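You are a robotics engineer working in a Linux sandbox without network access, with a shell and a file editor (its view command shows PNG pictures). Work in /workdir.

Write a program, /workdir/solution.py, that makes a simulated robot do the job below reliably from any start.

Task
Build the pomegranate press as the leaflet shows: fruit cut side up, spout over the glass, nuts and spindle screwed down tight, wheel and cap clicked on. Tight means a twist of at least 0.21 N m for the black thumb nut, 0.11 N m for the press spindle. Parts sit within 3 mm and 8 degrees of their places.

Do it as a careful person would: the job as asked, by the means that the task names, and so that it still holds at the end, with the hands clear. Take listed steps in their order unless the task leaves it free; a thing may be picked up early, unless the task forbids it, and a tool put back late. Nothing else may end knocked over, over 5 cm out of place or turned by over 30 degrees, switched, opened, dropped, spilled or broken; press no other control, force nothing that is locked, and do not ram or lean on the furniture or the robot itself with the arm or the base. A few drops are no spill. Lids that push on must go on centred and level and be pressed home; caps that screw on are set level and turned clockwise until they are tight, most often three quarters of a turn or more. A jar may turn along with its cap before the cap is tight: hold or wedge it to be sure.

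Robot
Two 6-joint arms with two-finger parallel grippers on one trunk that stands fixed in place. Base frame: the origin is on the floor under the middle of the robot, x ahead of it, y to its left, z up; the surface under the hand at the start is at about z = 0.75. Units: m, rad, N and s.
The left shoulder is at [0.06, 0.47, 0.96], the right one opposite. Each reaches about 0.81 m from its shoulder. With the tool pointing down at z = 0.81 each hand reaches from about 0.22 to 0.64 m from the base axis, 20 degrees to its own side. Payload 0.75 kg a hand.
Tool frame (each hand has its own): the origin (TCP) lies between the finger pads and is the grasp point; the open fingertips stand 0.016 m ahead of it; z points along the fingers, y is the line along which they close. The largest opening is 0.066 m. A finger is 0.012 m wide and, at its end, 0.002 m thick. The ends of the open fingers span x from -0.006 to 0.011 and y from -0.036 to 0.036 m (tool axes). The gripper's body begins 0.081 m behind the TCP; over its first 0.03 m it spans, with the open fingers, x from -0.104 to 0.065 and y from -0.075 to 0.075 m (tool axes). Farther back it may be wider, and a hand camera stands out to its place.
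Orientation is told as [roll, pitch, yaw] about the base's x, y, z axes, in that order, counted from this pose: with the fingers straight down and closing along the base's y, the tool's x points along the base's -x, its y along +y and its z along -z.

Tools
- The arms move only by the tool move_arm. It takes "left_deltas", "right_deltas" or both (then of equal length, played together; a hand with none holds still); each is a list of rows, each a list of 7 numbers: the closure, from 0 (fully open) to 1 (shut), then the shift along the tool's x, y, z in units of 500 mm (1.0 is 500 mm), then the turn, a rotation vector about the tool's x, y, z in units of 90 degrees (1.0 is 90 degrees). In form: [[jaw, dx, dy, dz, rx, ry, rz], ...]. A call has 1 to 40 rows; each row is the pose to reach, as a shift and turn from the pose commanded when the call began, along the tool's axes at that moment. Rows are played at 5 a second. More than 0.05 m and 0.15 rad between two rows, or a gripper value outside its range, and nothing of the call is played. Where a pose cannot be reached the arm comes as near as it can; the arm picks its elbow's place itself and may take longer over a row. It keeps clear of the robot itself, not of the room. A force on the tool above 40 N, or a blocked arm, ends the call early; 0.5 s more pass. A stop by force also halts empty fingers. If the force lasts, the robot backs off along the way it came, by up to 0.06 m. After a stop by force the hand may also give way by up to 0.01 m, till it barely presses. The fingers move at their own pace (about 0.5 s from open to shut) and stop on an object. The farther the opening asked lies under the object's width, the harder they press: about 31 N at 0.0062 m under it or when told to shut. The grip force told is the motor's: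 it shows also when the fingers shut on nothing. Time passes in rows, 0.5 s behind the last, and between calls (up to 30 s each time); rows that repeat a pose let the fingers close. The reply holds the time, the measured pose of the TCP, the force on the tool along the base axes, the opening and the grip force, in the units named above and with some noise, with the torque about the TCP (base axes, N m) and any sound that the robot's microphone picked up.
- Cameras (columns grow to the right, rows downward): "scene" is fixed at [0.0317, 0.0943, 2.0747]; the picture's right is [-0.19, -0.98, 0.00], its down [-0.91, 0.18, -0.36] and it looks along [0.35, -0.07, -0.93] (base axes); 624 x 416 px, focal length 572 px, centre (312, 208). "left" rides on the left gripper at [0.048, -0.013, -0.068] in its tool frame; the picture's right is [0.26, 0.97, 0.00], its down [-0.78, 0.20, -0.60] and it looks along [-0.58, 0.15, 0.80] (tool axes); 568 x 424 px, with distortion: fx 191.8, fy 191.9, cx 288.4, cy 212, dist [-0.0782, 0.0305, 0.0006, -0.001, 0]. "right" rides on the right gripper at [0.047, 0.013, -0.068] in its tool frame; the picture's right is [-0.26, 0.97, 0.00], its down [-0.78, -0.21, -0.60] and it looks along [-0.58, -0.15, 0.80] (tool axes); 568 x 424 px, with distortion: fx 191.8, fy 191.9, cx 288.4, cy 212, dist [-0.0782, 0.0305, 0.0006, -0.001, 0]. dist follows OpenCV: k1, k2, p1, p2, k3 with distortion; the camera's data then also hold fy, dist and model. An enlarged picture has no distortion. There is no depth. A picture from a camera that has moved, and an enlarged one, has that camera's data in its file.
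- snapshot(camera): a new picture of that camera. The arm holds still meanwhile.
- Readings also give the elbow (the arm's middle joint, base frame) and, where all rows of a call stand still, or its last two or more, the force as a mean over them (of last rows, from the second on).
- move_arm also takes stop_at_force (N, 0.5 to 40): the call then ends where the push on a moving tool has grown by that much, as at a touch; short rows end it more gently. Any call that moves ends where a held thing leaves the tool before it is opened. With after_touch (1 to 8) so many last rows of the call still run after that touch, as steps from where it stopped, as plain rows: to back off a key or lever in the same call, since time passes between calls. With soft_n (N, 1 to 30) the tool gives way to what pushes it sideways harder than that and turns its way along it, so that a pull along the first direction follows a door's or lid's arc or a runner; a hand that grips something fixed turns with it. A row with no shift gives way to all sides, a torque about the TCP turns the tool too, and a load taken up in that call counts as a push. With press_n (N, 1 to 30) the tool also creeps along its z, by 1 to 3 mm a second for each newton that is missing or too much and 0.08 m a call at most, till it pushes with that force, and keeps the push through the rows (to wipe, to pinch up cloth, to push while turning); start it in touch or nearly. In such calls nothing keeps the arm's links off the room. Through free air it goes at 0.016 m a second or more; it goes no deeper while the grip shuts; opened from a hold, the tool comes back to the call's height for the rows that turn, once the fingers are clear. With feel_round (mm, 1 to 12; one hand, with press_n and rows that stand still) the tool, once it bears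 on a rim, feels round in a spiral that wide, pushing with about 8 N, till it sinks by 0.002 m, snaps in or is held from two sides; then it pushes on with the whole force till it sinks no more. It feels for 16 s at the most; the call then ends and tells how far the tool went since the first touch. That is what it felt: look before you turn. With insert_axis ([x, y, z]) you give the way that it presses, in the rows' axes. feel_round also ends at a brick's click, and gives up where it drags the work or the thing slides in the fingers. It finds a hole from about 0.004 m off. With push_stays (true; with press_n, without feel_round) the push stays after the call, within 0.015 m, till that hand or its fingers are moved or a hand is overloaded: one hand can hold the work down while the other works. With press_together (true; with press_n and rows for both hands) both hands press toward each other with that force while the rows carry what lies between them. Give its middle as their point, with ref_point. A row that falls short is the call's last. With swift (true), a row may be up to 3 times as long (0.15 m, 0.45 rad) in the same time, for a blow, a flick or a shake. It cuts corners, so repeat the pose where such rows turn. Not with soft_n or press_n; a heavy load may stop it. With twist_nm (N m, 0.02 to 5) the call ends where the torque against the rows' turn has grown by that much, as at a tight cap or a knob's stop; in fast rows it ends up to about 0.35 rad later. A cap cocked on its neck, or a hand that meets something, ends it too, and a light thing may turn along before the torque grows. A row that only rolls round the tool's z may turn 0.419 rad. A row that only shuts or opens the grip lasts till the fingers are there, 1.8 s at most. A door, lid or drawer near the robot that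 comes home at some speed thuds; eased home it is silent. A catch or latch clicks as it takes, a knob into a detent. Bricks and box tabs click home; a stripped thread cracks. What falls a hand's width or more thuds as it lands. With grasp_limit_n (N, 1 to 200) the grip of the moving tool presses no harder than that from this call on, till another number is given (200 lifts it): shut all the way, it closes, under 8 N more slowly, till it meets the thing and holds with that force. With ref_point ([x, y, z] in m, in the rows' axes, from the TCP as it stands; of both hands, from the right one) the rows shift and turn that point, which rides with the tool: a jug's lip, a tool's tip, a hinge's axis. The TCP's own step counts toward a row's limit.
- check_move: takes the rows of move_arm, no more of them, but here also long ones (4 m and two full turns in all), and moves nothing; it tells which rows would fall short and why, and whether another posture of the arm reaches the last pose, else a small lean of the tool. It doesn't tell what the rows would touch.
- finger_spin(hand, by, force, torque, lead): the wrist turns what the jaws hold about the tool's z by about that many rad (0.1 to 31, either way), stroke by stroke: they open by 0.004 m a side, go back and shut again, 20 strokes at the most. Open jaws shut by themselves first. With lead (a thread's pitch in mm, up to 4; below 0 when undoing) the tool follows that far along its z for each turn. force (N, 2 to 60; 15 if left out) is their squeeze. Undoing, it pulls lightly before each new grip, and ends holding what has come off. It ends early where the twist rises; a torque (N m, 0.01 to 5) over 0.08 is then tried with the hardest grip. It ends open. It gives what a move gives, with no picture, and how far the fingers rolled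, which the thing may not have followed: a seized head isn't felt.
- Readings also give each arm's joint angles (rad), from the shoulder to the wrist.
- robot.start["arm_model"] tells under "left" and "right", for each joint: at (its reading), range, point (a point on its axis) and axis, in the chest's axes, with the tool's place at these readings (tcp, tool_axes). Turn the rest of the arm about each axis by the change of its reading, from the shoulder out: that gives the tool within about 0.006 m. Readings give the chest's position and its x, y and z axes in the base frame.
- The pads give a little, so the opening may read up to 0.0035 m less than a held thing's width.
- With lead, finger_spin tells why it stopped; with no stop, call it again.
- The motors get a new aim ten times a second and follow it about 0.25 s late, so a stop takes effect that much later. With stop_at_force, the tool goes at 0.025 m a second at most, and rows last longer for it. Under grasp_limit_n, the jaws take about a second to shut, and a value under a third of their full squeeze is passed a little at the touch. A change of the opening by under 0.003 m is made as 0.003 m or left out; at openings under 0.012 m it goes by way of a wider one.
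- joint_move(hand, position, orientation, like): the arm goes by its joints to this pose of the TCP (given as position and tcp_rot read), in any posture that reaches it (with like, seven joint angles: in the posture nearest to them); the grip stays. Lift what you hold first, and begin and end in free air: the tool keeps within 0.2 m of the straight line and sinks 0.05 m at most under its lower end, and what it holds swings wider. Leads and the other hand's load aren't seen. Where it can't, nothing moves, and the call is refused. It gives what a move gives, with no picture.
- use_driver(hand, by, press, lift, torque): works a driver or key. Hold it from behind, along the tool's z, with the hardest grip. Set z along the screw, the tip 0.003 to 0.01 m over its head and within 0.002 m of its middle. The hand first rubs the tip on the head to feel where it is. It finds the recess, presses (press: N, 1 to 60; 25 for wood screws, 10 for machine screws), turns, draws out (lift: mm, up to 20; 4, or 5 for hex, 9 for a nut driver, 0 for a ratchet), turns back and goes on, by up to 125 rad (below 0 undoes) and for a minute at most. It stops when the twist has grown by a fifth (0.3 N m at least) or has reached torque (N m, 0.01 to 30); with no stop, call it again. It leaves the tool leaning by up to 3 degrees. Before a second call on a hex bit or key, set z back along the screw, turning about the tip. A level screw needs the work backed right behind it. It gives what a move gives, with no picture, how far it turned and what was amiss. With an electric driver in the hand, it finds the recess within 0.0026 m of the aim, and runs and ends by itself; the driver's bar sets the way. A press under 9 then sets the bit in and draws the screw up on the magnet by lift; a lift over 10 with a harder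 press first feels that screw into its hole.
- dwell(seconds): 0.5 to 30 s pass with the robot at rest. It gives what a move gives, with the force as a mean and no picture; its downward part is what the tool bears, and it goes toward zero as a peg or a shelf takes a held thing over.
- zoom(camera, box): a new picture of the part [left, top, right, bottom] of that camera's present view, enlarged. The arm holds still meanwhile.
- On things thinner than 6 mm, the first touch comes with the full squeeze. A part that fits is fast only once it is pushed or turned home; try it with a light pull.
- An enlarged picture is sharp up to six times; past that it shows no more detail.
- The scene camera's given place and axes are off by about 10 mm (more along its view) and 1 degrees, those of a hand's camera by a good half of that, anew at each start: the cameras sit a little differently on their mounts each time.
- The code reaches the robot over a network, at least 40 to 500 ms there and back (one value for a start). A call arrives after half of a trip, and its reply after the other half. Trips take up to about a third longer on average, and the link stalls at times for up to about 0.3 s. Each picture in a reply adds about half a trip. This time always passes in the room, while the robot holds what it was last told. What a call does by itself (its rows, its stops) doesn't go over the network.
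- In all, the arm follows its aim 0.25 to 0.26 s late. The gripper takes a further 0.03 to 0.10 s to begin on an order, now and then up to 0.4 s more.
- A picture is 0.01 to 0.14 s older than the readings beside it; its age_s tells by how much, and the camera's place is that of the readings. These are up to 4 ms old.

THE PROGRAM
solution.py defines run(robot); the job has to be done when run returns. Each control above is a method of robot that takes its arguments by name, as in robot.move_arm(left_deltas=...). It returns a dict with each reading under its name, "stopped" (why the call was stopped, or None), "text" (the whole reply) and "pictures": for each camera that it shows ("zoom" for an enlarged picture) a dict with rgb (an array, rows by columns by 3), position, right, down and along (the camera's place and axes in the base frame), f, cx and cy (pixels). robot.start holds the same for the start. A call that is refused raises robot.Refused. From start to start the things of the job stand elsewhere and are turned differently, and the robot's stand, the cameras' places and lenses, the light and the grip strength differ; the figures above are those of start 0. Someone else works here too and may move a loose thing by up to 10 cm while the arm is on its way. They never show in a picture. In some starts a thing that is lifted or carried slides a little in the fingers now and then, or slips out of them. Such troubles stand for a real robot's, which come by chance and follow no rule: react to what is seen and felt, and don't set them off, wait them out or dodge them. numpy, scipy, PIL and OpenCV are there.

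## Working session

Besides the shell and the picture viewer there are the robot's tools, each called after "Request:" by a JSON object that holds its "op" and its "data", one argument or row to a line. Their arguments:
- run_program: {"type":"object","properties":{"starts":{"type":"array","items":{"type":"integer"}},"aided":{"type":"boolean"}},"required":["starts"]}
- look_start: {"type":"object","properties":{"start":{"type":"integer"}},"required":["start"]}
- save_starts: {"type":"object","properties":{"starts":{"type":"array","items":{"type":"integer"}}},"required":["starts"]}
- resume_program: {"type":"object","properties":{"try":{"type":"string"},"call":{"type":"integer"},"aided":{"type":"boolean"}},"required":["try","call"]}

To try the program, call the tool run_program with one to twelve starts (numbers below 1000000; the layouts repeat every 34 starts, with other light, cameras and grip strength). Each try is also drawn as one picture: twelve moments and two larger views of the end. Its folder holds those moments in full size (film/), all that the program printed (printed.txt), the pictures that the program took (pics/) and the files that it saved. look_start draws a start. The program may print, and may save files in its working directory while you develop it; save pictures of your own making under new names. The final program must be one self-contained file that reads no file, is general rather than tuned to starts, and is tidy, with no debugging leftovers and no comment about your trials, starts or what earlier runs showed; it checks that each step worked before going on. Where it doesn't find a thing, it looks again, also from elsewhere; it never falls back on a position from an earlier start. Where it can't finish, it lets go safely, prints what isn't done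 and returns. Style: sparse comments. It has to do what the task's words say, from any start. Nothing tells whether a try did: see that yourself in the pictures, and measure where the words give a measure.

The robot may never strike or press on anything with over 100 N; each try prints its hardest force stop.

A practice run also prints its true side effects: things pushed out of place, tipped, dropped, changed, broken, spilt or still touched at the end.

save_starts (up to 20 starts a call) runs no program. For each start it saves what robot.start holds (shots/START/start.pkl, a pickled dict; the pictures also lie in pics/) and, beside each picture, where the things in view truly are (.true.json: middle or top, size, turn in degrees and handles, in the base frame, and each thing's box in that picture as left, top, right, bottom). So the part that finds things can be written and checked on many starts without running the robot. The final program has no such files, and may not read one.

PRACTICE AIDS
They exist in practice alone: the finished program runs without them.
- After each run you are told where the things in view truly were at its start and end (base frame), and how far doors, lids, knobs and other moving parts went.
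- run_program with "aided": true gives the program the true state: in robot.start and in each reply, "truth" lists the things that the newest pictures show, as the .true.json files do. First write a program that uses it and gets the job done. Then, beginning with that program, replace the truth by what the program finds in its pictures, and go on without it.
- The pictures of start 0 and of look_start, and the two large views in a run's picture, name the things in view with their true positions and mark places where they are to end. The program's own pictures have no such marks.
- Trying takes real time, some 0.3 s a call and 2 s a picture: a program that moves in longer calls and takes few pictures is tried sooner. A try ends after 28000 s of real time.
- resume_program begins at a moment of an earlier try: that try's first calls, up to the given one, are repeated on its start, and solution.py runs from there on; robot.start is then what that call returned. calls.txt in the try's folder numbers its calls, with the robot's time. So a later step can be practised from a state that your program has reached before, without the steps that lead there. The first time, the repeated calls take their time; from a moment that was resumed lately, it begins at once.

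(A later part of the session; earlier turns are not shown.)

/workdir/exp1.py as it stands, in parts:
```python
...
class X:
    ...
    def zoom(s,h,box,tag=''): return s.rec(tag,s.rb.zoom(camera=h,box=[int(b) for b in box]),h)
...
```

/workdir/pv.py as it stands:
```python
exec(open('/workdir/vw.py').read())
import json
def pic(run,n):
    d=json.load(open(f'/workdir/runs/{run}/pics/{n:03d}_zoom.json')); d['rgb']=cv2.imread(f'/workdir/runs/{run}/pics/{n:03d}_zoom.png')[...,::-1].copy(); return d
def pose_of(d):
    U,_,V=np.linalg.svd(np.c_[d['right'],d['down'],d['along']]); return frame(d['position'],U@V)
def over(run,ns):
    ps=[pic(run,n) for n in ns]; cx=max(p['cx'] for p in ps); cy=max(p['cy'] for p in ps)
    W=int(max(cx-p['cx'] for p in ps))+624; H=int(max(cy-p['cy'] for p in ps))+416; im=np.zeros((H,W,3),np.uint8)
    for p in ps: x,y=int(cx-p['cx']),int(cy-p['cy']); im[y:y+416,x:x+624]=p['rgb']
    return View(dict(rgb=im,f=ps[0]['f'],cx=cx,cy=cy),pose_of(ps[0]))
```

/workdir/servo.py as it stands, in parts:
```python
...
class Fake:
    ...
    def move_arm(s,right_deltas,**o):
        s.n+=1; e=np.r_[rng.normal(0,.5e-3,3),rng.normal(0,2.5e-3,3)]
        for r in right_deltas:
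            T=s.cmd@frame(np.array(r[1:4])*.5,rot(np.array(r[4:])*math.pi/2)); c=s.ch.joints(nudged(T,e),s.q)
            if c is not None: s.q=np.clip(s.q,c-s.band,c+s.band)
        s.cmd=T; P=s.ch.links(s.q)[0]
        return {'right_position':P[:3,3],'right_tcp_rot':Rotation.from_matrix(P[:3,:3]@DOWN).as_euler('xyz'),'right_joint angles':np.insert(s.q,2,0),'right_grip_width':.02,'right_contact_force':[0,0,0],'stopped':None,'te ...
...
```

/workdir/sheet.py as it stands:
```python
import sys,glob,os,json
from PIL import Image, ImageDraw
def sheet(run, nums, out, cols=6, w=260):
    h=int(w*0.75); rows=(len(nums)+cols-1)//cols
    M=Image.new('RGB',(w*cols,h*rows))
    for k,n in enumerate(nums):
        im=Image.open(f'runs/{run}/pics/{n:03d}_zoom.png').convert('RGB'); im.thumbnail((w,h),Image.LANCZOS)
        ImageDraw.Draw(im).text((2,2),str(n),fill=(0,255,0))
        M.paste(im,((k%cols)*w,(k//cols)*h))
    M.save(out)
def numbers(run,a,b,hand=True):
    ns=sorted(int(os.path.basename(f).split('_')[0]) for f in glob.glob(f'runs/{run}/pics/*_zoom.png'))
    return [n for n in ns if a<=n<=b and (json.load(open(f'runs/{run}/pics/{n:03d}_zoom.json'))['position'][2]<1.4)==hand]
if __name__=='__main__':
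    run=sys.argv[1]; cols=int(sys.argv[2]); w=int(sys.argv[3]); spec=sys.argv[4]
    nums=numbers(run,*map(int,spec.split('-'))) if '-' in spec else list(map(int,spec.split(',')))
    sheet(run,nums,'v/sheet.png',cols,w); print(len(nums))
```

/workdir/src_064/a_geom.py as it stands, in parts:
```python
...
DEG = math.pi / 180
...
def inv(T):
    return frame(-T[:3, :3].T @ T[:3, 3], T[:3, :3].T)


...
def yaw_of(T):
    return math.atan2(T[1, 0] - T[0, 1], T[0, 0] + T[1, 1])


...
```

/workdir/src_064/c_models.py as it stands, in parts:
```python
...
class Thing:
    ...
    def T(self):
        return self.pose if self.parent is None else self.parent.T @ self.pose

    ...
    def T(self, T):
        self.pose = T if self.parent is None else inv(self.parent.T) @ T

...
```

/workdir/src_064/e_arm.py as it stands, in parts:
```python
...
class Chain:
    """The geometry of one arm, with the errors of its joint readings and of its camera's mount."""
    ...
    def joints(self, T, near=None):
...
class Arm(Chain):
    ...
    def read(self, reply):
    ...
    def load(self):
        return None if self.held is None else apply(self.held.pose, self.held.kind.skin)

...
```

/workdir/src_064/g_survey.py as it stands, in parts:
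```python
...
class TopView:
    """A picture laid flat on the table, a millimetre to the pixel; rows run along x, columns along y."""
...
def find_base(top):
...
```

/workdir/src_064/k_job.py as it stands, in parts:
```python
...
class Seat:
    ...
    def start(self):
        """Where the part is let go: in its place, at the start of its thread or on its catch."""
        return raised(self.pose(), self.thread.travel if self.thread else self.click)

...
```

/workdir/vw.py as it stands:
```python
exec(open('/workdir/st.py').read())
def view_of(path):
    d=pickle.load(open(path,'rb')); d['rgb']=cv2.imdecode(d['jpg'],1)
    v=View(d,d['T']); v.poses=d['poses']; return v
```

```bash
cd /workdir; cat src/f_plan.py | sed -n 1,224p; cat > t181.py <<'E'
exec(open('/workdir/pv.py').read())
import pickle,glob
run='064_start181'
st=pickle.load(open(glob.glob('shots/*/start.pkl')[0],'rb'))
c=Chain('left',st)
np.set_printoptions(precision=3,suppress=True,linewidth=150)
for n in (375,376,388,389,391,394):
    d=pic(run,n); T=pose_of(d)@inv(c.nominal_mount); print(n,T[:3,3],T[:3,2],c.joints(T))
E
python t181.py
```

```text
# ---------------------------------------------------------------- keeping clear

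def distances(points, obstacles, floor=True):
    """Signed distance from each point to the nearest obstacle or to the table."""
    x, y, hx, hy, r, wall, low, high, c, s = obstacles.T
    dx, dy, z = points[:, :1] - x, points[:, 1:2] - y, points[:, 2:]
    u, v = np.abs(c * dx + s * dy) - hx, np.abs(c * dy - s * dx) - hy
    side = np.hypot(np.maximum(u, 0), np.maximum(v, 0)) + np.minimum(np.maximum(u, v), 0) - r
    side = np.where(wall > 0, np.abs(side + wall / 2) - wall / 2, side)
    over = np.maximum(low - z, z - high)
    gap = np.hypot(np.maximum(side, 0), np.maximum(over, 0)) + np.minimum(np.maximum(side, over), 0)
    return np.minimum(gap.min(1, initial=1.0), points[:, 2] - TABLE if floor else 1.0)


def finger_skin():
    points = []
    for z in (*np.arange(15.5, -20, -3), -22, -27, -33, -40, -50, -60):
        s = (15.5 - max(z, -40)) / 55.5
        low, high = (-1.6 - 20.4 * s, 8.4 + 10.5 * s) if z > -45 else (-29, 26)
        points += [(x, y, z) for x in np.linspace(low, high, 3 + 2 * (z < -10)) for y in (5.5 * s, 1.8 + 24.6 * s)]
    return np.array(points) * MM


def hand_balls():
    """Balls (middle and radius) that fill the gripper's body, its camera and its housing, with a margin."""
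    balls = [(x, y, -96, 21) for x in (-10, 10) for y in np.linspace(-60, 60, 7)]
    balls += [(x, y, z, 20) for x, z in ((32, -85), (52, -76)) for y in (-14, 14)]
    balls += [(x, y, z, 22) for x, z in ((-35, -122), (-60, -127), (-88, -116), (-82, -135)) for y in (-10, 10)]
    balls += [(0, 0, z, 42) for z in (-125, -150, -175, -200)]
    return np.array(balls) * MM


FINGER_SKIN, HAND_BALLS = finger_skin(), hand_balls()


def finger_points(opening):
    return np.vstack([(FINGER_SKIN + (0, opening / 2, 0)) * (1, side, 1) for side in (-1, 1)])


def clearance(arm, q, obstacles, opening, load=None, exempt=None, floor=True):
    """How near the fingers, the held thing's points or the arm come to the obstacles.

    The fingers are not checked against the `exempt` obstacles, which they are meant to touch.
    """
    T, joints, _ = arm.links(q + arm.misreading(q))
    tips = apply(T, finger_points(opening) if load is None else np.vstack([finger_points(opening), load]))
    limb = joints[3] + np.linspace(0.1, 1, 8)[:, None] * (joints[2] - joints[3])
    bulk = np.vstack([apply(T, HAND_BALLS[:, :3]), limb])
    everything = obstacles if exempt is None else np.vstack([obstacles, exempt])
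    return min(distances(tips, obstacles, floor).min(), (distances(bulk, everything) - np.r_[HAND_BALLS[:, 3], [0.04] * 8]).min())


def lifted(arm, q, height):
    """The leg that raises the tool to a height, drawing it in toward the shoulder where it must."""
    T = arm.tool(q)
    inward = unit((arm.shoulder - T[:3, 3] + T[:3, 2] * TOOL_LENGTH) * (1, 1, 0))
    for pull in (0, 0.01, 0.025, 0.05, 0.09):
        leg = arm.leg(q, shifted(T, UP * max(height - T[2, 3], 0) + inward * pull))
        if leg is not None:
            return leg
    return None


def joint_line(a, b):
    return list(np.linspace(a, b, 2 + int(np.abs(a - b).max() / 0.03)))


def exits(arm, q, clear):
    """Ways out from a posture: some way straight up, and then by the joints."""
    random, found = np.random.default_rng(0), []
    for rise in random.uniform(0, 0.16, 90):
        up = lifted(arm, q, arm.tool(q)[2, 3] + rise)
        if up is not None and clear(up):
            on = joint_line(up[-1], up[-1] + random.uniform() * random.normal((0, -0.5, 0, 0, 0, 0), 0.3))
            if strain(on[-1]) < strain(q) + 1 and arm.readings(arm.tool(on[-1]), on[-1]) is not None and clear(on):
                found.append([up, on])
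    return found


def route(arm, start, goal, obstacles, opening, load=None, gap=0.012):
    """Legs from one set of joint readings to another: up no higher than needed, across, and down."""
    ends = [arm.tool(q) for q in (start, goal)]
    floor = [clearance(arm, q, obstacles, opening, load) for q in (start, goal)]

    def clear(leg, least):
        return all(clearance(arm, q, obstacles, opening, load) >= least for q in leg[::-1])

    low, high = sorted(T[2, 3] for T in ends)
    least = [min(f - 1.5 * MM, 4 * MM) for f in floor]
    for loosely, height in itertools.product((load is None, True), [low, *np.arange(high, 1.2, 0.02)]):
        up, down = lifted(arm, start, height), lifted(arm, goal, height)
        if up is None or down is None:
            continue
        options = [arm.leg(up[-1], arm.tool(down[-1]), turns) for turns in (0, 1, -1)]
        options = [leg for leg in options if leg is not None and np.abs(leg[-1] - down[-1]).max() < 0.05]
        if loosely:
            options.append(joint_line(up[-1], down[-1]))
        for across in options:
            if clear(across, gap) and clear(up, least[0]) and clear(down, least[1]):
                return [up, across, down[::-1]]
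    ways = [[way for way in exits(arm, q, functools.partial(clear, least=room)) if clear(way[1][-1:], gap + 0.01)]
            for q, room in zip((start, goal), least)]
    for (up, out), (down, into) in sorted(itertools.product(*ways), key=lambda pair: norm(pair[0][1][-1] - pair[1][1][-1])):
        if clear(joint_line(out[-1], into[-1]), gap):
            return [up, out, joint_line(out[-1], into[-1]), into[::-1], down[::-1]]
    return None


# ---------------------------------------------------------------- choosing grips

TILTS = np.array([0, -12, 12, -22, 22, -32, 32, -41, 41, -50, 50, -60, 60, -72, 72, -85, 85]) * DEG
AZIMUTHS = np.arange(24) * math.tau / 24


def hand_pose(point, azimuth, tilt, grip=(0, 0, 0)):
    """The tool's pose with `grip` at the point; a positive tilt leans the hand back, away from the azimuth."""
    return frame(point, rz(azimuth) @ ry(-tilt) @ DOWN) @ frame(-np.array(grip, float))


def lean_of(T):
    return math.atan2(-T[2, 0], -T[2, 2])


def grip_pose(kind, azimuth, tilt, side, slant):
    """The tool's pose in the frame of the thing that it grips; slanted jaws pinch a head across its rims or faces."""
    if slant:
        grip = (3.4 * MM, 0, (22.5 if abs(slant) > 1 else 10.5) * MM)
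        return frame((0, 0, kind.bulge), rz(azimuth) @ rx(slant)) @ hand_pose((0, 0, 0), 0, tilt, grip)
    lift = 5 * MM * (abs(math.cos(tilt)) + abs(math.sin(tilt)) - 1) if kind.at < 0.013 else 0
    point = rz(azimuth) @ (0, side * kind.aside, kind.at + lift)
    return hand_pose(point, azimuth, tilt, (2.5 * MM * (tilt != 0 or kind.aside > 0), 0, 10.5 * MM))


def run_in(thing, T):
    """How far from its grip the hand comes down: the wall of a lying tube is reached from its end."""
    return T[:3, 2] * (0.02 if thing.kind.aside and lies(T) else 0.0)


def holds(thing, T):
    """The tilts, sides and slants by which a thing at this pose may be gripped."""
    found = list(itertools.product(TILTS, (1, -1) if thing.kind.aside else (1,), (0,)))
    if lies(T):
        found += [(sign * tilt * DEG, 1, 0) for tilt in (97, 110, 122, 133) for sign in (-1, 1)]
    if lies(T) and thing.name in ("spindle", "glass"):
        found += [(math.pi / 2, 1, sign * math.pi / 2) for sign in (-1, 1)]
    if lies(T) and thing.name == "spindle":
        found += [(sign * tilt * DEG, 1, slant * DEG)
                  for tilt in (30, 42, 124, 136) for sign in (-1, 1) for slant in (-70, -36, 36, 70)]
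    return found


def azimuths(thing, side):
    return [a for a in AZIMUTHS if thing.name != "pan" or side * math.cos(a) > -0.7]


def strain(q):
    """A price for postures near a straight elbow, a straight wrist or the end of a joint's travel."""
    ends = np.delete(to_ends(q), 2)
    straight = 2 * math.exp((0.3 - q[2]) / 0.15) + 3 * math.exp(-abs(q[4]) / 0.2)
    return straight + (q[4] < 0) + np.exp(-ends / 0.1).sum() + 8 * np.exp(-ends[2:] / 0.04).sum() + 0.1 * q[3] ** 2


class Stances:
    """The ways in which the arms can hold a thing at one pose and raise it straight by `rise`."""

    def __init__(self, thing, T, rise, obstacles, seat=False):
        self.thing, self.T, self.rise, self.seat, self.known = thing, T, rise, seat, {}
        self.opening, self.least = (thing.kind.ajar, -0.5 * MM) if seat else (thing.kind.open, 1.5 * MM)
        self.own, self.run_in = thing.obstacles(T), run_in(thing, T)
        reach = norm(obstacles[:, :2] - T[:2, 3]) - norm(obstacles[:, 2:4]) - obstacles[:, 4]
        self.obstacles = obstacles[reach < 0.4]

    def price(self, arm, grip):
        T = self.T @ grip
        if abs(T[2, 1]) > 0.35 or T[2, 2] > 0.1 or apply(T, finger_points(self.opening))[:, 2].min() < TABLE - 1 * MM:
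            return math.inf
        q = arm.readings(T)
        top = None if q is None else arm.readings(raised(T, self.rise), q)
        if top is None or np.abs(top - q).max() > 1.2 or self.run_in.any() and arm.readings(shifted(T, self.run_in), q) is None:
            return math.inf
        gap = 1.0
        for height in np.r_[0, self.rise, np.arange(0.035, TABLE + 0.2 - T[2, 3], 0.035)]:
            on_way = arm.readings(shifted(T, self.run_in + height * UP), q) if height else q
            if on_way is not None:
                spare = clearance(arm, on_way, self.obstacles, self.opening, exempt=self.own, floor=False)
                gap = min(gap, spare - 4 * MM * (height > self.rise + 0.01))
            if gap < self.least:
                return math.inf
        lean = lean_of(T)
        price = 4 * math.exp(-gap / (5 * MM)) + max(strain(q), strain(top)) + (lean / 0.8) ** 2 + 0.6 * max(lean, 0) + 3 * abs(T[2, 1])
        if self.seat and len(self.thing.kind.marks):
            marks = apply(inv(grip), self.thing.kind.marks)
            price += (~arm.covers(marks) | fingers(self.thing.kind.width, 2).hides(marks, arm.mount[:3, 3])).sum()
        return price

    def options(self, arm, hold):
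        key = arm, hold
            prices = [(self.price(arm, grip_pose(self.thing.kind, a, *hold)), a) for a in azimuths(self.thing, hold[1])]
            self.known[key] = sorted(option for option in prices if option[0] < math.inf)


class Carry:
    """Which arm takes a thing, by which grip, and by how much it turns a round thing on the way."""

    def __init__(self, price, arm, grip, turn):
        self.price, self.arm, self.grip, self.turn = price, arm, grip, turn


def carries(arms, source, target):
    """The ways to take a thing from one pose to another in one go, the cheapest first."""
    kind, found = source.thing.kind, []
    for hold, arm in itertools.product(holds(source.thing, source.T), arms):
        if not lies(target.T) and any((hold[0] / 0.8) ** 2 > carry.price for carry in found) or not source.options(arm, hold):
            continue
        for (first, a), (second, b) in itertools.product(source.options(arm, hold), target.options(arm, hold)):
            turn = wrap(b - a)
            if not kind.symmetry or abs(math.remainder(turn, kind.symmetry)) < 1e-6:
                swing = norm(rotvec(target.T[:3, :3] @ rz(turn) @ source.T[:3, :3].T))
                found.append(Carry(first + second + 0.1 * swing + (hold[2] != 0), arm, (a, *hold), turn))
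    return sorted(found, key=lambda carry: carry.price)
375 [0.64  0.263 0.798] [ 0.135 -0.138 -0.981] [0.314 1.04  0.752 0.097 1.179 2.487]
376 [0.64  0.263 0.798] [ 0.135 -0.138 -0.981] [0.314 1.04  0.752 0.097 1.179 2.487]
388 [ 0.464 -0.003  0.86 ] [ 0.031 -0.193 -0.981] [0.829 1.04  0.547 0.11  1.391 2.403]
389 [ 0.464 -0.003  0.86 ] [ 0.031 -0.193 -0.981] [0.829 1.039 0.547 0.11  1.391 2.403]
391 [ 0.464 -0.003  0.86 ] [ 0.031 -0.193 -0.981] [0.829 1.039 0.547 0.11  1.391 2.403]
394 [ 0.437 -0.009  0.855] [ 0.058 -0.55  -0.833] [0.79  0.733 1.255 0.532 0.749 2.05 ]
```

```bash
cd /workdir; cat build.py m_plain.py; cat debug.py | head -120; cat resume.txt stop.txt
```

```text
"""build.py [extra.py ...]: development build; build.py final: the clean program."""
import glob,sys,re
final=sys.argv[1:]==['final']
text=''.join(open(f).read() for f in sorted(glob.glob('/workdir/src/*.py')))
if final:
    text=''.join(l for l in text.splitlines(True) if not l.rstrip().endswith('#DBG'))
else:
    text+='\n\n'+open('/workdir/debug.py').read()+''.join('\n\n'+open(f).read() for f in sys.argv[1:])
compile(text,'solution.py','exec')
open('/workdir/solution.py','w').write(text)
print(len(text.splitlines()),'lines')
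def run(robot):
    c = Builder(Counted(robot))
    try:
        c.build()
        c.stand_back()
        log('FINISHED', [s.name for s in c.to_do])
    except Exception as e:
        log('ENDED', [f.name for f in traceback.extract_tb(e.__traceback__)][2:], repr(e), traceback.extract_tb(e.__traceback__)[-1].lineno)
import pickle, time, os, sys, traceback
np.set_printoptions(precision=1, suppress=True, linewidth=200)
_LOG = []
def log(*a):
    with open('log.txt', 'a') as f: print(*a, file=f)
def mmdeg(d): return np.round(np.array(d) / np.repeat([MM, DEG], 3)[:len(d)], 1)
_N = [0]; _TRUE = {}; _LAST = ['']
def keep(view, items, tag):
    img = view.rgb.copy()
    for (shape, T), col in zip(items, itertools.cycle([(0, 255, 0), (0, 255, 255), (255, 0, 255), (255, 255, 0)])):
        p, _ = outline(view, shape, T, (), 5)
        for u in np.round(view.pixels(apply(T, p))).astype(int): img[u[1], u[0]] = col
    os.makedirs('k', exist_ok=True); _N[0] += 1
    cv2.imwrite(f'k/{_N[0]:03d}_{tag}.jpg', img[::-1, ::-1, ::-1], [cv2.IMWRITE_JPEG_QUALITY, 88])
    pickle.dump(dict(jpg=cv2.imencode('.jpg', view.rgb, [cv2.IMWRITE_JPEG_QUALITY, 93, cv2.IMWRITE_JPEG_SAMPLING_FACTOR, cv2.IMWRITE_JPEG_SAMPLING_FACTOR_444])[1], f=view.f, cx=view.centre[0] + .5, cy=view.centre[1] + .5, T=view.T, poses=[T for _, T in items]), open(f'k/{_N[0]:03d}_{tag}.pkl', 'wb'))
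    log(f'  [k {_N[0]}]')
def said(reply):
    return ' | '.join(l for l in reply['text'].split('\n') if 'out of reach' in l or l and not l.startswith(('left', 'right', 'chest', 'time', 'truth', 'The picture')))[:300]
class Counted:
    def __init__(s, robot, n=0): s.r, s.n, s.start, s.Refused, s.truth = robot, n, robot.start, robot.Refused, None
    def __getattr__(s, k):
        f = getattr(s.r, k)
        def call(**a):
            s.n += 1
            r = f(**a); s.truth = r.get('truth') or s.truth
            if r.get('truth'):
                T = r['truth']; T = T['things'] if isinstance(T, dict) else T
                _TRUE.update({x['name']: x for x in T})
            return r
        return call
class _P(pickle.Pickler):
    def persistent_id(s, o):
        if isinstance(o, Counted): return 'robot'
        if isinstance(o, np.ndarray) and o.dtype == np.uint8 and o.ndim == 3: return 'img %d %d' % o.shape[:2]
        if isinstance(o, Kind): return [k for k in KINDS if KINDS[k] is o][0]
        if isinstance(o, type) and o.__name__ in globals() and globals()[o.__name__] is o and o.__module__ == Thing.__module__: return 'class ' + o.__name__
def checkpoint(cell):
    log(f'=== checkpoint {cell.robot.n} cpu {time.process_time():.0f} next {cell.to_do[0].name if cell.to_do else None}')
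    trace(cell)
    g = cell.ground and cell.ground.maps
    if cell.ground: cell.ground.maps = g.astype(np.float16)
    with open(f'state{cell.robot.n}.pkl', 'wb') as f: _P(f).dump(cell)
    if cell.ground: cell.ground.maps = g
def restore(path, robot):
    class U(pickle.Unpickler):
        def persistent_load(s, k): return robot if k == 'robot' else np.zeros([int(v) for v in k.split()[1:]] + [3], np.uint8) if k.startswith('img ') else None if k == 'none' else globals().get(k[6:], Ground) if k.startswith('class ') else KINDS[k]
    return U(open(path, 'rb')).load()
def begin(robot):
    if robot.start['time_s'] > 1:
        def when(run_, n): return float(open(f'/workdir/runs/{run_}/calls.txt').read().split('\n' + n + ' ')[1].split()[0])
        run_, n = min((l.split() for l in open('/workdir/resume.txt') if l.strip()), key=lambda l: abs(when(*l) - robot.start['time_s']))
        c = restore(f'/workdir/runs/{run_}/state{n}.pkl', Counted(robot, int(n)))
        old, all_ = c.to_do, seats()
        c.done, c.to_do = all_[:len(all_) - len(old)], all_[len(all_) - len(old):]
        for t in c.things:
            if t.seat is not None:
                was, t.seat = t.seat, [x for x in all_ if x.name == t.seat.name and norm(x.at - t.seat.at) < 0.01][0]
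                if getattr(was, 'part', getattr(was, 'started', None)) is t: t.seat.part = t
        for t in c.things: t.__dict__.setdefault('mirages', []); t.__dict__.setdefault('lost_at', None); t.__dict__.setdefault('dropped', t.lost_at is not None)
        if c.to_do[0].name == 'cap': c.named('wheel')[0].pose[2, 3] = 0.198
        return c
    return Builder(Counted(robot))
def show(c, tag, *watch):
    T = c.robot.truth or []
    T = T['things'] if isinstance(T, dict) else T
    log(tag, [(x['name'][-8:], x['centre'], x.get('yaw'), x.get('tilt')) for x in T if any(k in x['name'] for k in watch)])
def truly(c, thing):
    try: return _truly(c, thing)
    except Exception as e: return 'TRUE? ' + repr(e)
def _truly(c, thing):
    T = c.robot.truth or []
    T = T['things'] if isinstance(T, dict) else T
    key = {'plate': 'press plate', 'pan': 'juice pan', 'fruit': 'pomegranate half'}.get(thing.name, thing.name)
    b = [x for x in T if 'press base' in x['name']]; m = [x for x in T if key in x['name']]
    if not b or not m: return ''
    x = min(m, key=lambda x: norm(np.array(x['centre']) - thing.T[:3, 3]))
    B = frame(b[0]['centre'], rz(b[0]['yaw'] * DEG)) @ frame((0, 0.0285, -0.096))
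    p = apply(inv(B), np.array(x['centre']) + (rz(x['yaw'] * DEG) @ (0, 0.017, 0) if thing.name == 'pan' else 0)) * 1e3
    return f"TRUE {p[:2]} foot {x['foot_top_z'][0] * 1e3 - 750:.0f} tilt {x['tilt']} yaw {(x['yaw'] - b[0]['yaw'] + 180) % 360 - 180}"
def probe(c, arm, tag):
    if not c.robot.truth: return
    c.robot.zoom(camera=arm.side, box=[70, 50, 498, 374])
    t = arm.held; P = inv(c.base.T) @ t.T
    log(f"  probe {tag} {t.name} thought {apply(P, (0, 0, t.kind.top / 2))[:2] * 1e3} foot {P[2, 3] * 1e3:.1f} {truly(c, t)} F {arm.force}")
def trace(c):
    b = [x for n, x in _TRUE.items() if 'press base' in n]
    if not b: return
    B = frame(b[0]['centre'], rz(b[0]['yaw'] * DEG)) @ frame((0, 0.0285, -0.096)); out = []
    for n, x in _TRUE.items():
        for key in ('glass', 'strainer', 'juice pan', 'disc', 'pomegranate half', 'basket', 'press plate', 'crossbar'):
            if key in n and 'yaw' in x:
                p = apply(inv(B), np.array(x['centre']) + (rz(x['yaw'] * DEG) @ (0, 0.017, 0) if 'pan' in key else 0))[:2] * 1e3 - (0, RING_Y * (key in ('glass', 'strainer')))
                if norm(p) < 15: out.append(f"{key.split()[-1][:2]} {p[0]:.0f},{p[1]:.0f}" + (f" y{(x['yaw'] - b[0]['yaw'] + 180) % 360 - 180:.0f}" if 'pan' in key else '') + (f" t{x['tilt']}" if x['tilt'] > 1 else ''))
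    log('TRACE', ' | '.join(sorted(out)))
def moved(arm, count, free, before, lag, part, aim):
    with open('moves.txt', 'a') as f: print(arm.sign, count, int(free), int(arm.held is not None), *np.round(np.r_[before, lag, part[-1], aim, arm.q, arm.band(arm.q), part[max(-6, -count)]], 5), file=f)
057_start147 305
column
```

```bash
cd /workdir; python sheet.py 064_start181 3 560 375,376,388,389,391,394; sed -n 270,298p src/h_cell.py; sed -n 1,104p src/i_skills.py
```

```text
6
        blockers = self.blockers(arm, thing)
        fit = locate([(view, blockers)], thing.kind.shape, thing.T, doubt)
        if fit.score < 0.5:
            wider = locate_widely(view, blockers, thing.kind.shape, thing.T, 4 * doubt)
            log(f"  wider {fit.score:.2f} {wider.score:.2f} n {fit.count} {wider.count} {mmdeg(offset(fit.T, wider.T))}")  #DBG
            if any(wider.score > fit.score + gain and wider.count > share * fit.count for gain, share in ((0.12, 0.6), (0.3, 0.3))):
                fit = wider
        keep(view, [(thing.kind.shape, fit.T)], thing.name)  #DBG
        log(f"  sight {thing.name} score {fit.score:.2f} n {fit.count} surprise {fit.surprise:.1f} {mmdeg(offset(thing.T, fit.T))}")  #DBG
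        return fit

    def sight_press(self, arm, shift=2.0, turn=0.4, views=(), skip=()):
        """Measures the base, with all that is built on it, where the hand's camera sees it now."""
        shape, built = self.assembly(self.base, skip)
        views = [self.aim(arm, self.base, 2 * shift * MM), *views]
        blockers = self.blockers(arm, self.base, *built)
        prior, middle = level(self.base.T), self.base.T[:3, 3] + 0.1 * UP
        doubt = lever(middle, prior[:3, 3]) @ spread([shift, shift, 2], [0.4, 0.4, turn])
        sights = [(view, blockers) for view in views]
        fit = locate(sights, shape, prior, doubt, 2)
        if fit.score < 0.42:
            wider = locate_in_depth(sights, shape, prior, 3 * doubt, (-6, 0, 6))
            log(f"  wider press {fit.score:.2f} {wider.score:.2f} n {fit.count} {wider.count} {mmdeg(offset(fit.T, wider.T))}")  #DBG
            fit = wider if wider.score > fit.score + 0.04 and wider.count > 0.6 * fit.count else fit
        [keep(view, [(shape, fit.T)], "press") for view in views[::2]]  #DBG
        log(f"  sight press score {fit.score:.2f} n {fit.count} surprise {fit.surprise:.1f} {mmdeg(offset(prior, fit.T))}")  #DBG
        if fit.score < 0.31:
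            raise Trouble("the press is not where it was")
        self.base.T = fit.T


# ---------------------------------------------------------------- taking and setting down

HOVER = 6 * MM
MIDDLE = np.array([0.4, 0.0])


def resting_poses(thing):
    """The ways in which a thing may be left on the table, at the origin."""
    kind = thing.kind
    upright = [frame((0, 0, TABLE), rz(yaw)) for yaw in np.arange(0, kind.symmetry or 0.1, 30 * DEG)]
    if thing.name != "spindle" and not (lies(thing.T) and (thing.name == "column" or thing.name == "glass" and not thing.holder)):
        return upright
    slope = math.asin(thing.T[2, 2]) if abs(thing.T[2, 2]) < 0.25 else 10 * DEG * (thing.name == "spindle")
    poses = [lying((0, 0, 0), yaw, slope, kind) for yaw in np.arange(8) * math.pi / 4]
    return [raised(T, TABLE - apply(T, kind.skin)[:, 2].min()) for T in poses] + upright * (thing.name not in RODS)


class Handler(Cell):
    """Takes things and sets them down."""

    def above(self, arm, T, height):
        """Joint readings over a pose of the tool, this high or as near to it as the arm comes."""
        best = q = arm.readings(T)
        if q is None:
            raise Trouble("a pose is out of reach")
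        for rise in (height / 2, height):
            leg = lifted(arm, q, T[2, 3] + rise)
            best = best if leg is None else leg[-1]
        return best

    def has_room(self, arm, T):
        """Tells whether the arm and the hand's body keep off the things at this pose of the tool."""
        q = arm.readings(T)
        return q is not None and clearance(arm, q, TRUNK, arm.opening, exempt=self.obstacles(), floor=False) > -2.5 * MM

    def lookout(self, arm, T, height, thing):
        """Joint readings for a look at a thing: from over a pose of the tool where that shows it well."""
        for rise in height + np.arange(5) * 0.015 if not lies(thing.T) else ():
            q = self.above(arm, T, rise)
            if arm.covers(apply(inv(arm.tool(q)) @ thing.T, thing.kind.skin)).mean() > 0.95:
                return q
        return self.overlook(arm, thing, self.above(arm, T, height))

    def overlook(self, arm, thing, near):
        """Joint readings, not far from given ones, from which the hand's camera looks down on a thing."""
        marks, options = apply(thing.T, thing.kind.skin), []
        rays = [ry(-angle * DEG)[:, 2] for angle in (12, 40)]
        for azimuth, tilt, ray, far in itertools.product(np.arange(12) * math.tau / 12, TILTS[:13], rays, (0.14, 0.18, 0.24)):
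            T = hand_pose(marks.mean(0), azimuth, tilt, arm.mount[:3, 3] * (1, 0, 1) + far * ray)
            q = arm.readings(T)
            if q is not None and arm.covers(apply(inv(T), marks)).all():
                options.append((6 * T[2, :3] @ ray + 0.2 * norm(q - near) + 5 * far + 0.2 * strain(q), q))
        obstacles, others = self.obstacles(), self.blockers(arm, thing)[1:]
        for _, q in sorted(options, key=lambda option: option[0]):
            eye = arm.camera(q)[0][:3, 3]
            hidden = np.any([shape.hides(apply(inv(T), marks + 3 * MM * UP), apply(inv(T), eye)) for shape, T in others], 0)
            if clearance(arm, q, obstacles, arm.opening) > 0.02 and (thing.parent or hidden.mean() < 0.2):
                return q
        return near

    def come_to(self, arm, q):
        """Goes straight to joint readings where the tool hardly turns on the way, and else by a free way."""
        if norm(offset(arm.T, arm.tool(q))[3:]) < 0.2 and norm(offset(arm.T, arm.tool(q))[:2]) < 0.03:
            arm.line(arm.tool(q))
        else:
            self.travel(arm, q, gap=0.006)

    def find_close(self, arm, thing):
        """Measures a thing that is about to be taken; tells how far it is from where it was thought to be."""
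        before = thing.T
        if thing.tumbled:
            return self.find_tumbled_close(arm, thing)
        if lies(before):
            return self.find_lying_close(arm, thing)
        turn = 3 if thing.kind.symmetry else 0.01
        lean = 0.3 if thing.parent is None else 1.5
        view, expected, fits = self.aim(arm, thing, 0.0125), thing.kind, {}
        for name in [thing.name] if thing.parent else thing.guises:
            thing.kind = KINDS[name]
            fits[thing.kind] = self.sight(arm, thing, [5, 5, 1.5], [lean, lean, turn], view)
        thing.kind = max(fits, key=lambda kind: fits[kind].score + 0.09 * (kind is KINDS[thing.name]))
        fit = fits[thing.kind]
        if fit.score < 0.25:
            thing.lose()
        thing.T = fit.T if thing.parent else level(fit.T, fit.T[2, 3])
        if thing.kind is not expected:
            raise Trouble(f"the {thing.name} stands the other way up")
        return norm(offset(before, fit.T)[:2])

    def find_tumbled_close(self, arm, thing):
        before, fit = thing.middle, self.sight(arm, thing, [3, 3, 3], [4, 4, 4 if thing.kind.symmetry else 0.01])
        if fit.score < 0.45:
            thing.lose()
        thing.T = fit.T
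        return norm(thing.middle - before)

    def find_lying_close(self, arm, thing):
        kind, before = thing.kind, thing.T
        view = self.aim(arm, thing, 0.02)
        centre = [*apply(before, (0, 0, kind.at)), bearing(before), math.asin(before[2, 2])]
        if thing.name in RODS:
            sights, sigma = [(view, view.steeliness(2.5))], np.array([5 * MM, 5 * MM, 1.5 * MM, 8 * DEG, 6 * DEG])
```

View /workdir/v/sheet.png

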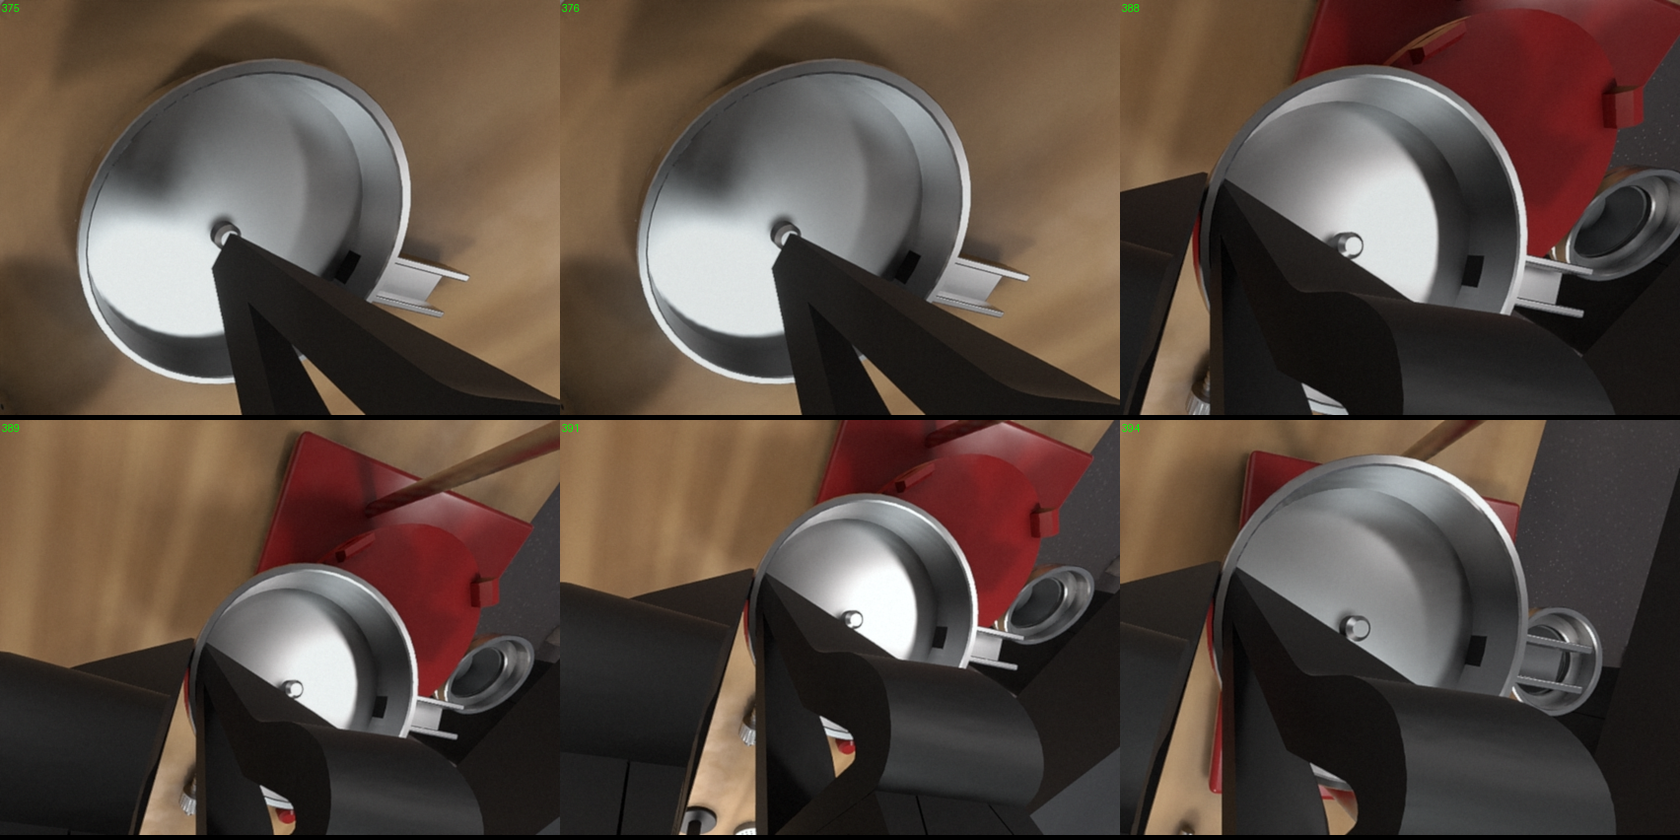

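```bash
cd /workdir; cat > solution.py <<'E'
def run(robot):
    print(robot.start["text"])
    r = robot.snapshot(camera="left")
    print(r["text"])
    r = robot.zoom(camera="scene", box=[200, 130, 440, 290])
    r = robot.dwell(seconds=1)
    print(r["text"])
    r = robot.move_arm(left_deltas=[[1, 0, 0, 0, 0, 0, 0]] * 2)
    print(r["text"])
E
```

```text
(no output)
```

Request:
{"op": "resume_program", "data": {
  "try": "064_start181",
  "call": 353
}}

```text
start 181: the program ran to its end; ended at 667 s after 4 calls; force stops 0; side effects: fp pan is still touched; picture: runs/065_start181/film.png
truly, at the start (base frame, m): red press base middle [0.514, -0.007, 0.846], turned -87.0 degrees; small juice glass middle [0.432, 0.23, 0.771], turned -12.0 degrees; small steel strainer middle [0.357, 0.12, 0.761], turned 138.0 degrees; steel juice pan middle [0.594, 0.222, 0.76], turned -52.0 degrees; white drain disc middle [0.346, 0.368, 0.754], turned 115.0 degrees; pomegranate half middle [0.308, 0.27, 0.763], turned -84.0 degrees; perforated press basket middle [0.607, 0.361, 0.775], turned 27.0 degrees; black press plate middle [0.433, 0.349, 0.765], turned -10.0 degrees; red crossbar middle [0.402, -0.25, 0.763], turned -92.0 degrees; press column middle [0.541, -0.164, 0.83], turned -85.0 degrees; brass washer middle [0.49, -0.184, 0.77], turned -85.0 degrees; press column middle [0.546, -0.219, 0.83], turned -85.0 degrees; brass washer middle [0.495, -0.244, 0.77], turned -85.0 degrees; black thumb nut middle [0.624, -0.151, 0.758], turned -161.0 degrees; black thumb nut middle [0.309, -0.21, 0.758], turned 7.0 degrees; press spindle middle [0.385, 0.025, 0.762], turned -75.0 degrees
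truly, at the end (base frame, m): red press base middle [0.331, -0.02, 0.846], turned -76.0 degrees; small juice glass middle [0.277, -0.033, 0.787], turned -13.0 degrees; small steel strainer middle [0.277, -0.034, 0.806], turned 122.0 degrees; steel juice pan middle [0.313, -0.051, 0.839], turned -91.0 degrees; white drain disc middle [0.346, 0.368, 0.754], turned 115.0 degrees; pomegranate half middle [0.308, 0.27, 0.763], turned -84.0 degrees; perforated press basket middle [0.607, 0.361, 0.775], turned 27.0 degrees; black press plate middle [0.433, 0.349, 0.765], turned -10.0 degrees; red crossbar middle [0.402, -0.25, 0.763], turned -92.0 degrees; press column middle [0.541, -0.164, 0.83], turned -85.0 degrees; brass washer middle [0.49, -0.184, 0.77], turned -85.0 degrees; press column middle [0.546, -0.219, 0.83], turned -85.0 degrees; brass washer middle [0.495, -0.244, 0.77], turned -85.0 degrees; black thumb nut middle [0.624, -0.151, 0.758], turned -161.0 degrees; black thumb nut middle [0.309, -0.21, 0.758], turned 7.0 degrees; press spindle middle [0.412, 0.142, 0.761], turned -137.0 degrees
time_s: 662.0
left_position: [0.3645, -0.0536, 0.8463]
left_tcp_rot: [-0.071, 0.552, 1.41]
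left_contact_force: [-0.4, -1.8, 0.6]
left_torque: [0.04, -0.16, -0.01]
left_grip_width: 0.0029
left_grasp_force: 31.2
left_joint angles: [0.937, 0.74, 0.0, 1.262, 0.494, 0.745, 2.068]
left_elbow: [0.2057, 0.2712, 1.1408]
right_position: [0.1442, -0.6195, 1.0799]
right_tcp_rot: [-0.008, 0.022, -0.867]
right_contact_force: [2.6, -2.9, 2.0]
right_torque: [-0.13, -0.12, 0.0]
right_grip_width: 0.0657
right_grasp_force: 0.1
right_joint angles: [-1.044, -0.604, 0.0, 2.046, -0.014, 1.723, -0.178]
right_elbow: [-0.001, -0.3651, 1.2409]
left joints allow a turn about the tool's z of: [5.061, -0.873]
chest position: [0.0001, 0.0, 0.9602]
chest axes: [[1.0, 0.0, 0.0], [0.0, 1.0, 0.0], [0.0, 0.0, 1.0]]
taken
time_s: 665.1
left_position: [0.3724, -0.0488, 0.8462]
left_tcp_rot: [-0.072, 0.551, 1.427]
left_contact_force: [1.0, 0.0, 0.3]
left_mean force: [0.59, -0.45, 1.71]
left_torque: [0.0, -0.07, -0.06]
left_grip_width: 0.0029
left_grasp_force: 31.2
left_joint angles: [0.923, 0.74, 0.0, 1.262, 0.494, 0.745, 2.068]
left_elbow: [0.2091, 0.2743, 1.141]
right_position: [0.1442, -0.6195, 1.0799]
right_tcp_rot: [-0.008, 0.022, -0.867]
right_contact_force: [2.3, -2.5, 2.2]
right_mean force: [1.89, -2.65, 2.04]
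right_torque: [-0.11, -0.13, 0.03]
right_grip_width: 0.0657
right_grasp_force: 0.1
right_joint angles: [-1.044, -0.604, 0.0, 2.046, -0.014, 1.723, -0.178]
right_elbow: [-0.001, -0.3651, 1.2409]
chest position: [0.0001, 0.0, 0.9602]
chest axes: [[1.0, 0.0, 0.0], [0.0, 1.0, 0.0], [0.0, 0.0, 1.0]]
time_s: 666.4
left_position: [0.3724, -0.0488, 0.8462]
left_tcp_rot: [-0.072, 0.551, 1.427]
left_contact_force: [0.5, -0.2, 3.7]
left_mean force: [0.83, -0.95, 2.08]
left_torque: [0.02, -0.07, -0.09]
left_grip_width: 0.0029
left_grasp_force: 31.5
left_joint angles: [0.922, 0.74, 0.0, 1.262, 0.494, 0.745, 2.07]
left_elbow: [0.2091, 0.2743, 1.141]
right_position: [0.1442, -0.6195, 1.0799]
right_tcp_rot: [-0.008, 0.022, -0.867]
right_contact_force: [2.0, -2.3, 1.8]
right_mean force: [2.1, -2.55, 1.92]
right_torque: [-0.14, -0.15, -0.01]
right_grip_width: 0.0657
right_grasp_force: 0.1
right_joint angles: [-1.044, -0.604, 0.0, 2.046, -0.014, 1.723, -0.178]
right_elbow: [-0.001, -0.3651, 1.2409]
left joints allow a turn about the tool's z of: [5.061, -0.873]
chest position: [0.0001, 0.0, 0.9602]
chest axes: [[1.0, 0.0, 0.0], [0.0, 1.0, 0.0], [0.0, 0.0, 1.0]]
```

```bash
cd /workdir; cp final_064.py solution.py; cat runs/064_start180/printed.txt; ls runs/064_start180/pics | grep json | sort -n | tail -150 | cut -d_ -f1 | tr '\n' ' '; cat sheet.py
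```

```text
Setback with the cap: the cap does not sit right
Setback with the cap: the cap is not where it was
Setback with the cap: the cap is not to be seen
Setback with the cap: the cap is not to be seen
Setback with the cap: the cap is not to be seen
Setback with the cap: the cap is not to be seen
Setback with the cap: the cap is not to be seen
Not done: cap
872 876 887 888 889 892 902 903 906 907 908 909 912 981 982 985 986 987 988 991 995 1006 1007 1008 1009 1012 1024 1025 1028 1029 1030 1031 1034 1099 1100 1103 1104 1105 1106 1109 1120 1121 1122 1125 1134 1135 1139 1140 1141 1142 1146 1161 1162 1166 1167 1168 1169 1172 1185 1186 1187 1190 1199 1205 1206 1209 1210 1211 1212 1215 1218 1219 1220 1221 1224 1229 1230 1235 1241 1242 1244 1245 1250 1255 1257 1262 1265 1266 1267 1268 1271 1276 1281 1287 1289 1290 1295 1300 1301 1303 1304 1309 1312 1313 1314 1315 1318 1323 1328 1334 1335 1337 1342 1347 1348 1350 1351 1356 1359 1360 1361 1362 1365 1370 1375 1380 1383 1384 1389 1394 1395 1397 1402 1405 1406 1407 1408 1411 1416 1417 1422 1427 1428 1430 1431 1437 1442 1444 1445 1450 import sys,glob,os,json
from PIL import Image, ImageDraw
def sheet(run, nums, out, cols=6, w=260):
    h=int(w*0.75); rows=(len(nums)+cols-1)//cols
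    M=Image.new('RGB',(w*cols,h*rows))
    for k,n in enumerate(nums):
        im=Image.open(f'runs/{run}/pics/{n:03d}_zoom.png').convert('RGB'); im.thumbnail((w,h),Image.LANCZOS)
        ImageDraw.Draw(im).text((2,2),str(n),fill=(0,255,0))
        M.paste(im,((k%cols)*w,(k//cols)*h))
    M.save(out)
def numbers(run,a,b,hand=True):
    ns=sorted(int(os.path.basename(f).split('_')[0]) for f in glob.glob(f'runs/{run}/pics/*_zoom.png'))
    return [n for n in ns if a<=n<=b and (json.load(open(f'runs/{run}/pics/{n:03d}_zoom.json'))['position'][2]<1.4)==hand]
if __name__=='__main__':
    run=sys.argv[1]; cols=int(sys.argv[2]); w=int(sys.argv[3]); spec=sys.argv[4]
    nums=numbers(run,*map(int,spec.split('-'))) if '-' in spec else list(map(int,spec.split(',')))
    sheet(run,nums,'v/sheet.png',cols,w); print(len(nums))
```

```bash
cd /workdir; export OMP_NUM_THREADS=1 OPENBLAS_NUM_THREADS=1; cat > t181.py <<'E'
exec(open('/workdir/pv.py').read())
import pickle,glob
run='064_start181'
np.set_printoptions(precision=3,suppress=True,linewidth=150)
v=over(run,range(360,372)) 
f=find_base(TopView(v)); print(f.T[:3,3],yaw_of(f.T)/DEG,f.score)
for n in (388,391,394): print(json.load(open(f'runs/{run}/pics/{n}_zoom.json')))
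E
python t181.py; ls runs/064_start181/film runs/065_start181 runs/065_start181/pics; ls runs/064_start180/pics | grep json | sort -n | tail -90 | cut -d_ -f1 | tr '\n' ' '; tail -5 runs/064_start180/calls.txt; python sheet.py 064_start180 6 300 1356-1450
```

```text
[ 0.392 -0.016  0.74 ] -86.73225808209853 0.6189196769452296
{'position': [0.4746, -0.0357, 0.9363], 'right': [-0.9632, -0.2678, 0.023], 'down': [-0.2322, 0.8723, 0.4303], 'along': [-0.1353, 0.4091, -0.9025], 'f': 345.7, 'cx': 93.0, 'cy': 261.1, 'age_s': 0.106}
{'position': [0.4746, -0.0357, 0.9363], 'right': [-0.9632, -0.2678, 0.023], 'down': [-0.2323, 0.8723, 0.4303], 'along': [-0.1353, 0.4091, -0.9025], 'f': 242.0, 'cx': 199.7, 'cy': 211.0, 'age_s': 0.083}
{'position': [0.4449, -0.0104, 0.9386], 'right': [-0.9669, -0.2386, 0.0902], 'down': [-0.2337, 0.9704, 0.0608], 'along': [-0.1021, 0.0377, -0.9941], 'f': 331.2, 'cx': 105.7, 'cy': 225.7, 'age_s': 0.108}
runs/064_start181/film:
00_0s.png
01_27s.png
02_55s.png
03_89s.png
04_118s.png
05_159s.png
06_212s.png
07_279s.png
08_356s.png
09_444s.png
10_551s.png
11_668s.png

runs/065_start181:
calls.txt
film
film.png
pics
printed.txt
solution.py

runs/065_start181/pics:
398_left.json
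398_left.png
399_zoom.json
399_zoom.png
1187 1190 1199 1205 1206 1209 1210 1211 1212 1215 1218 1219 1220 1221 1224 1229 1230 1235 1241 1242 1244 1245 1250 1255 1257 1262 1265 1266 1267 1268 1271 1276 1281 1287 1289 1290 1295 1300 1301 1303 1304 1309 1312 1313 1314 1315 1318 1323 1328 1334 1335 1337 1342 1347 1348 1350 1351 1356 1359 1360 1361 1362 1365 1370 1375 1380 1383 1384 1389 1394 1395 1397 1402 1405 1406 1407 1408 1411 1416 1417 1422 1427 1428 1430 1431 1437 1442 1444 1445 1450 1380 2413.2 s move_arm
1381 2413.3 s zoom
1382 2415.1 s move_arm
1383 2419.3 s move_arm
1384 2420.5 s move_arm
25
```

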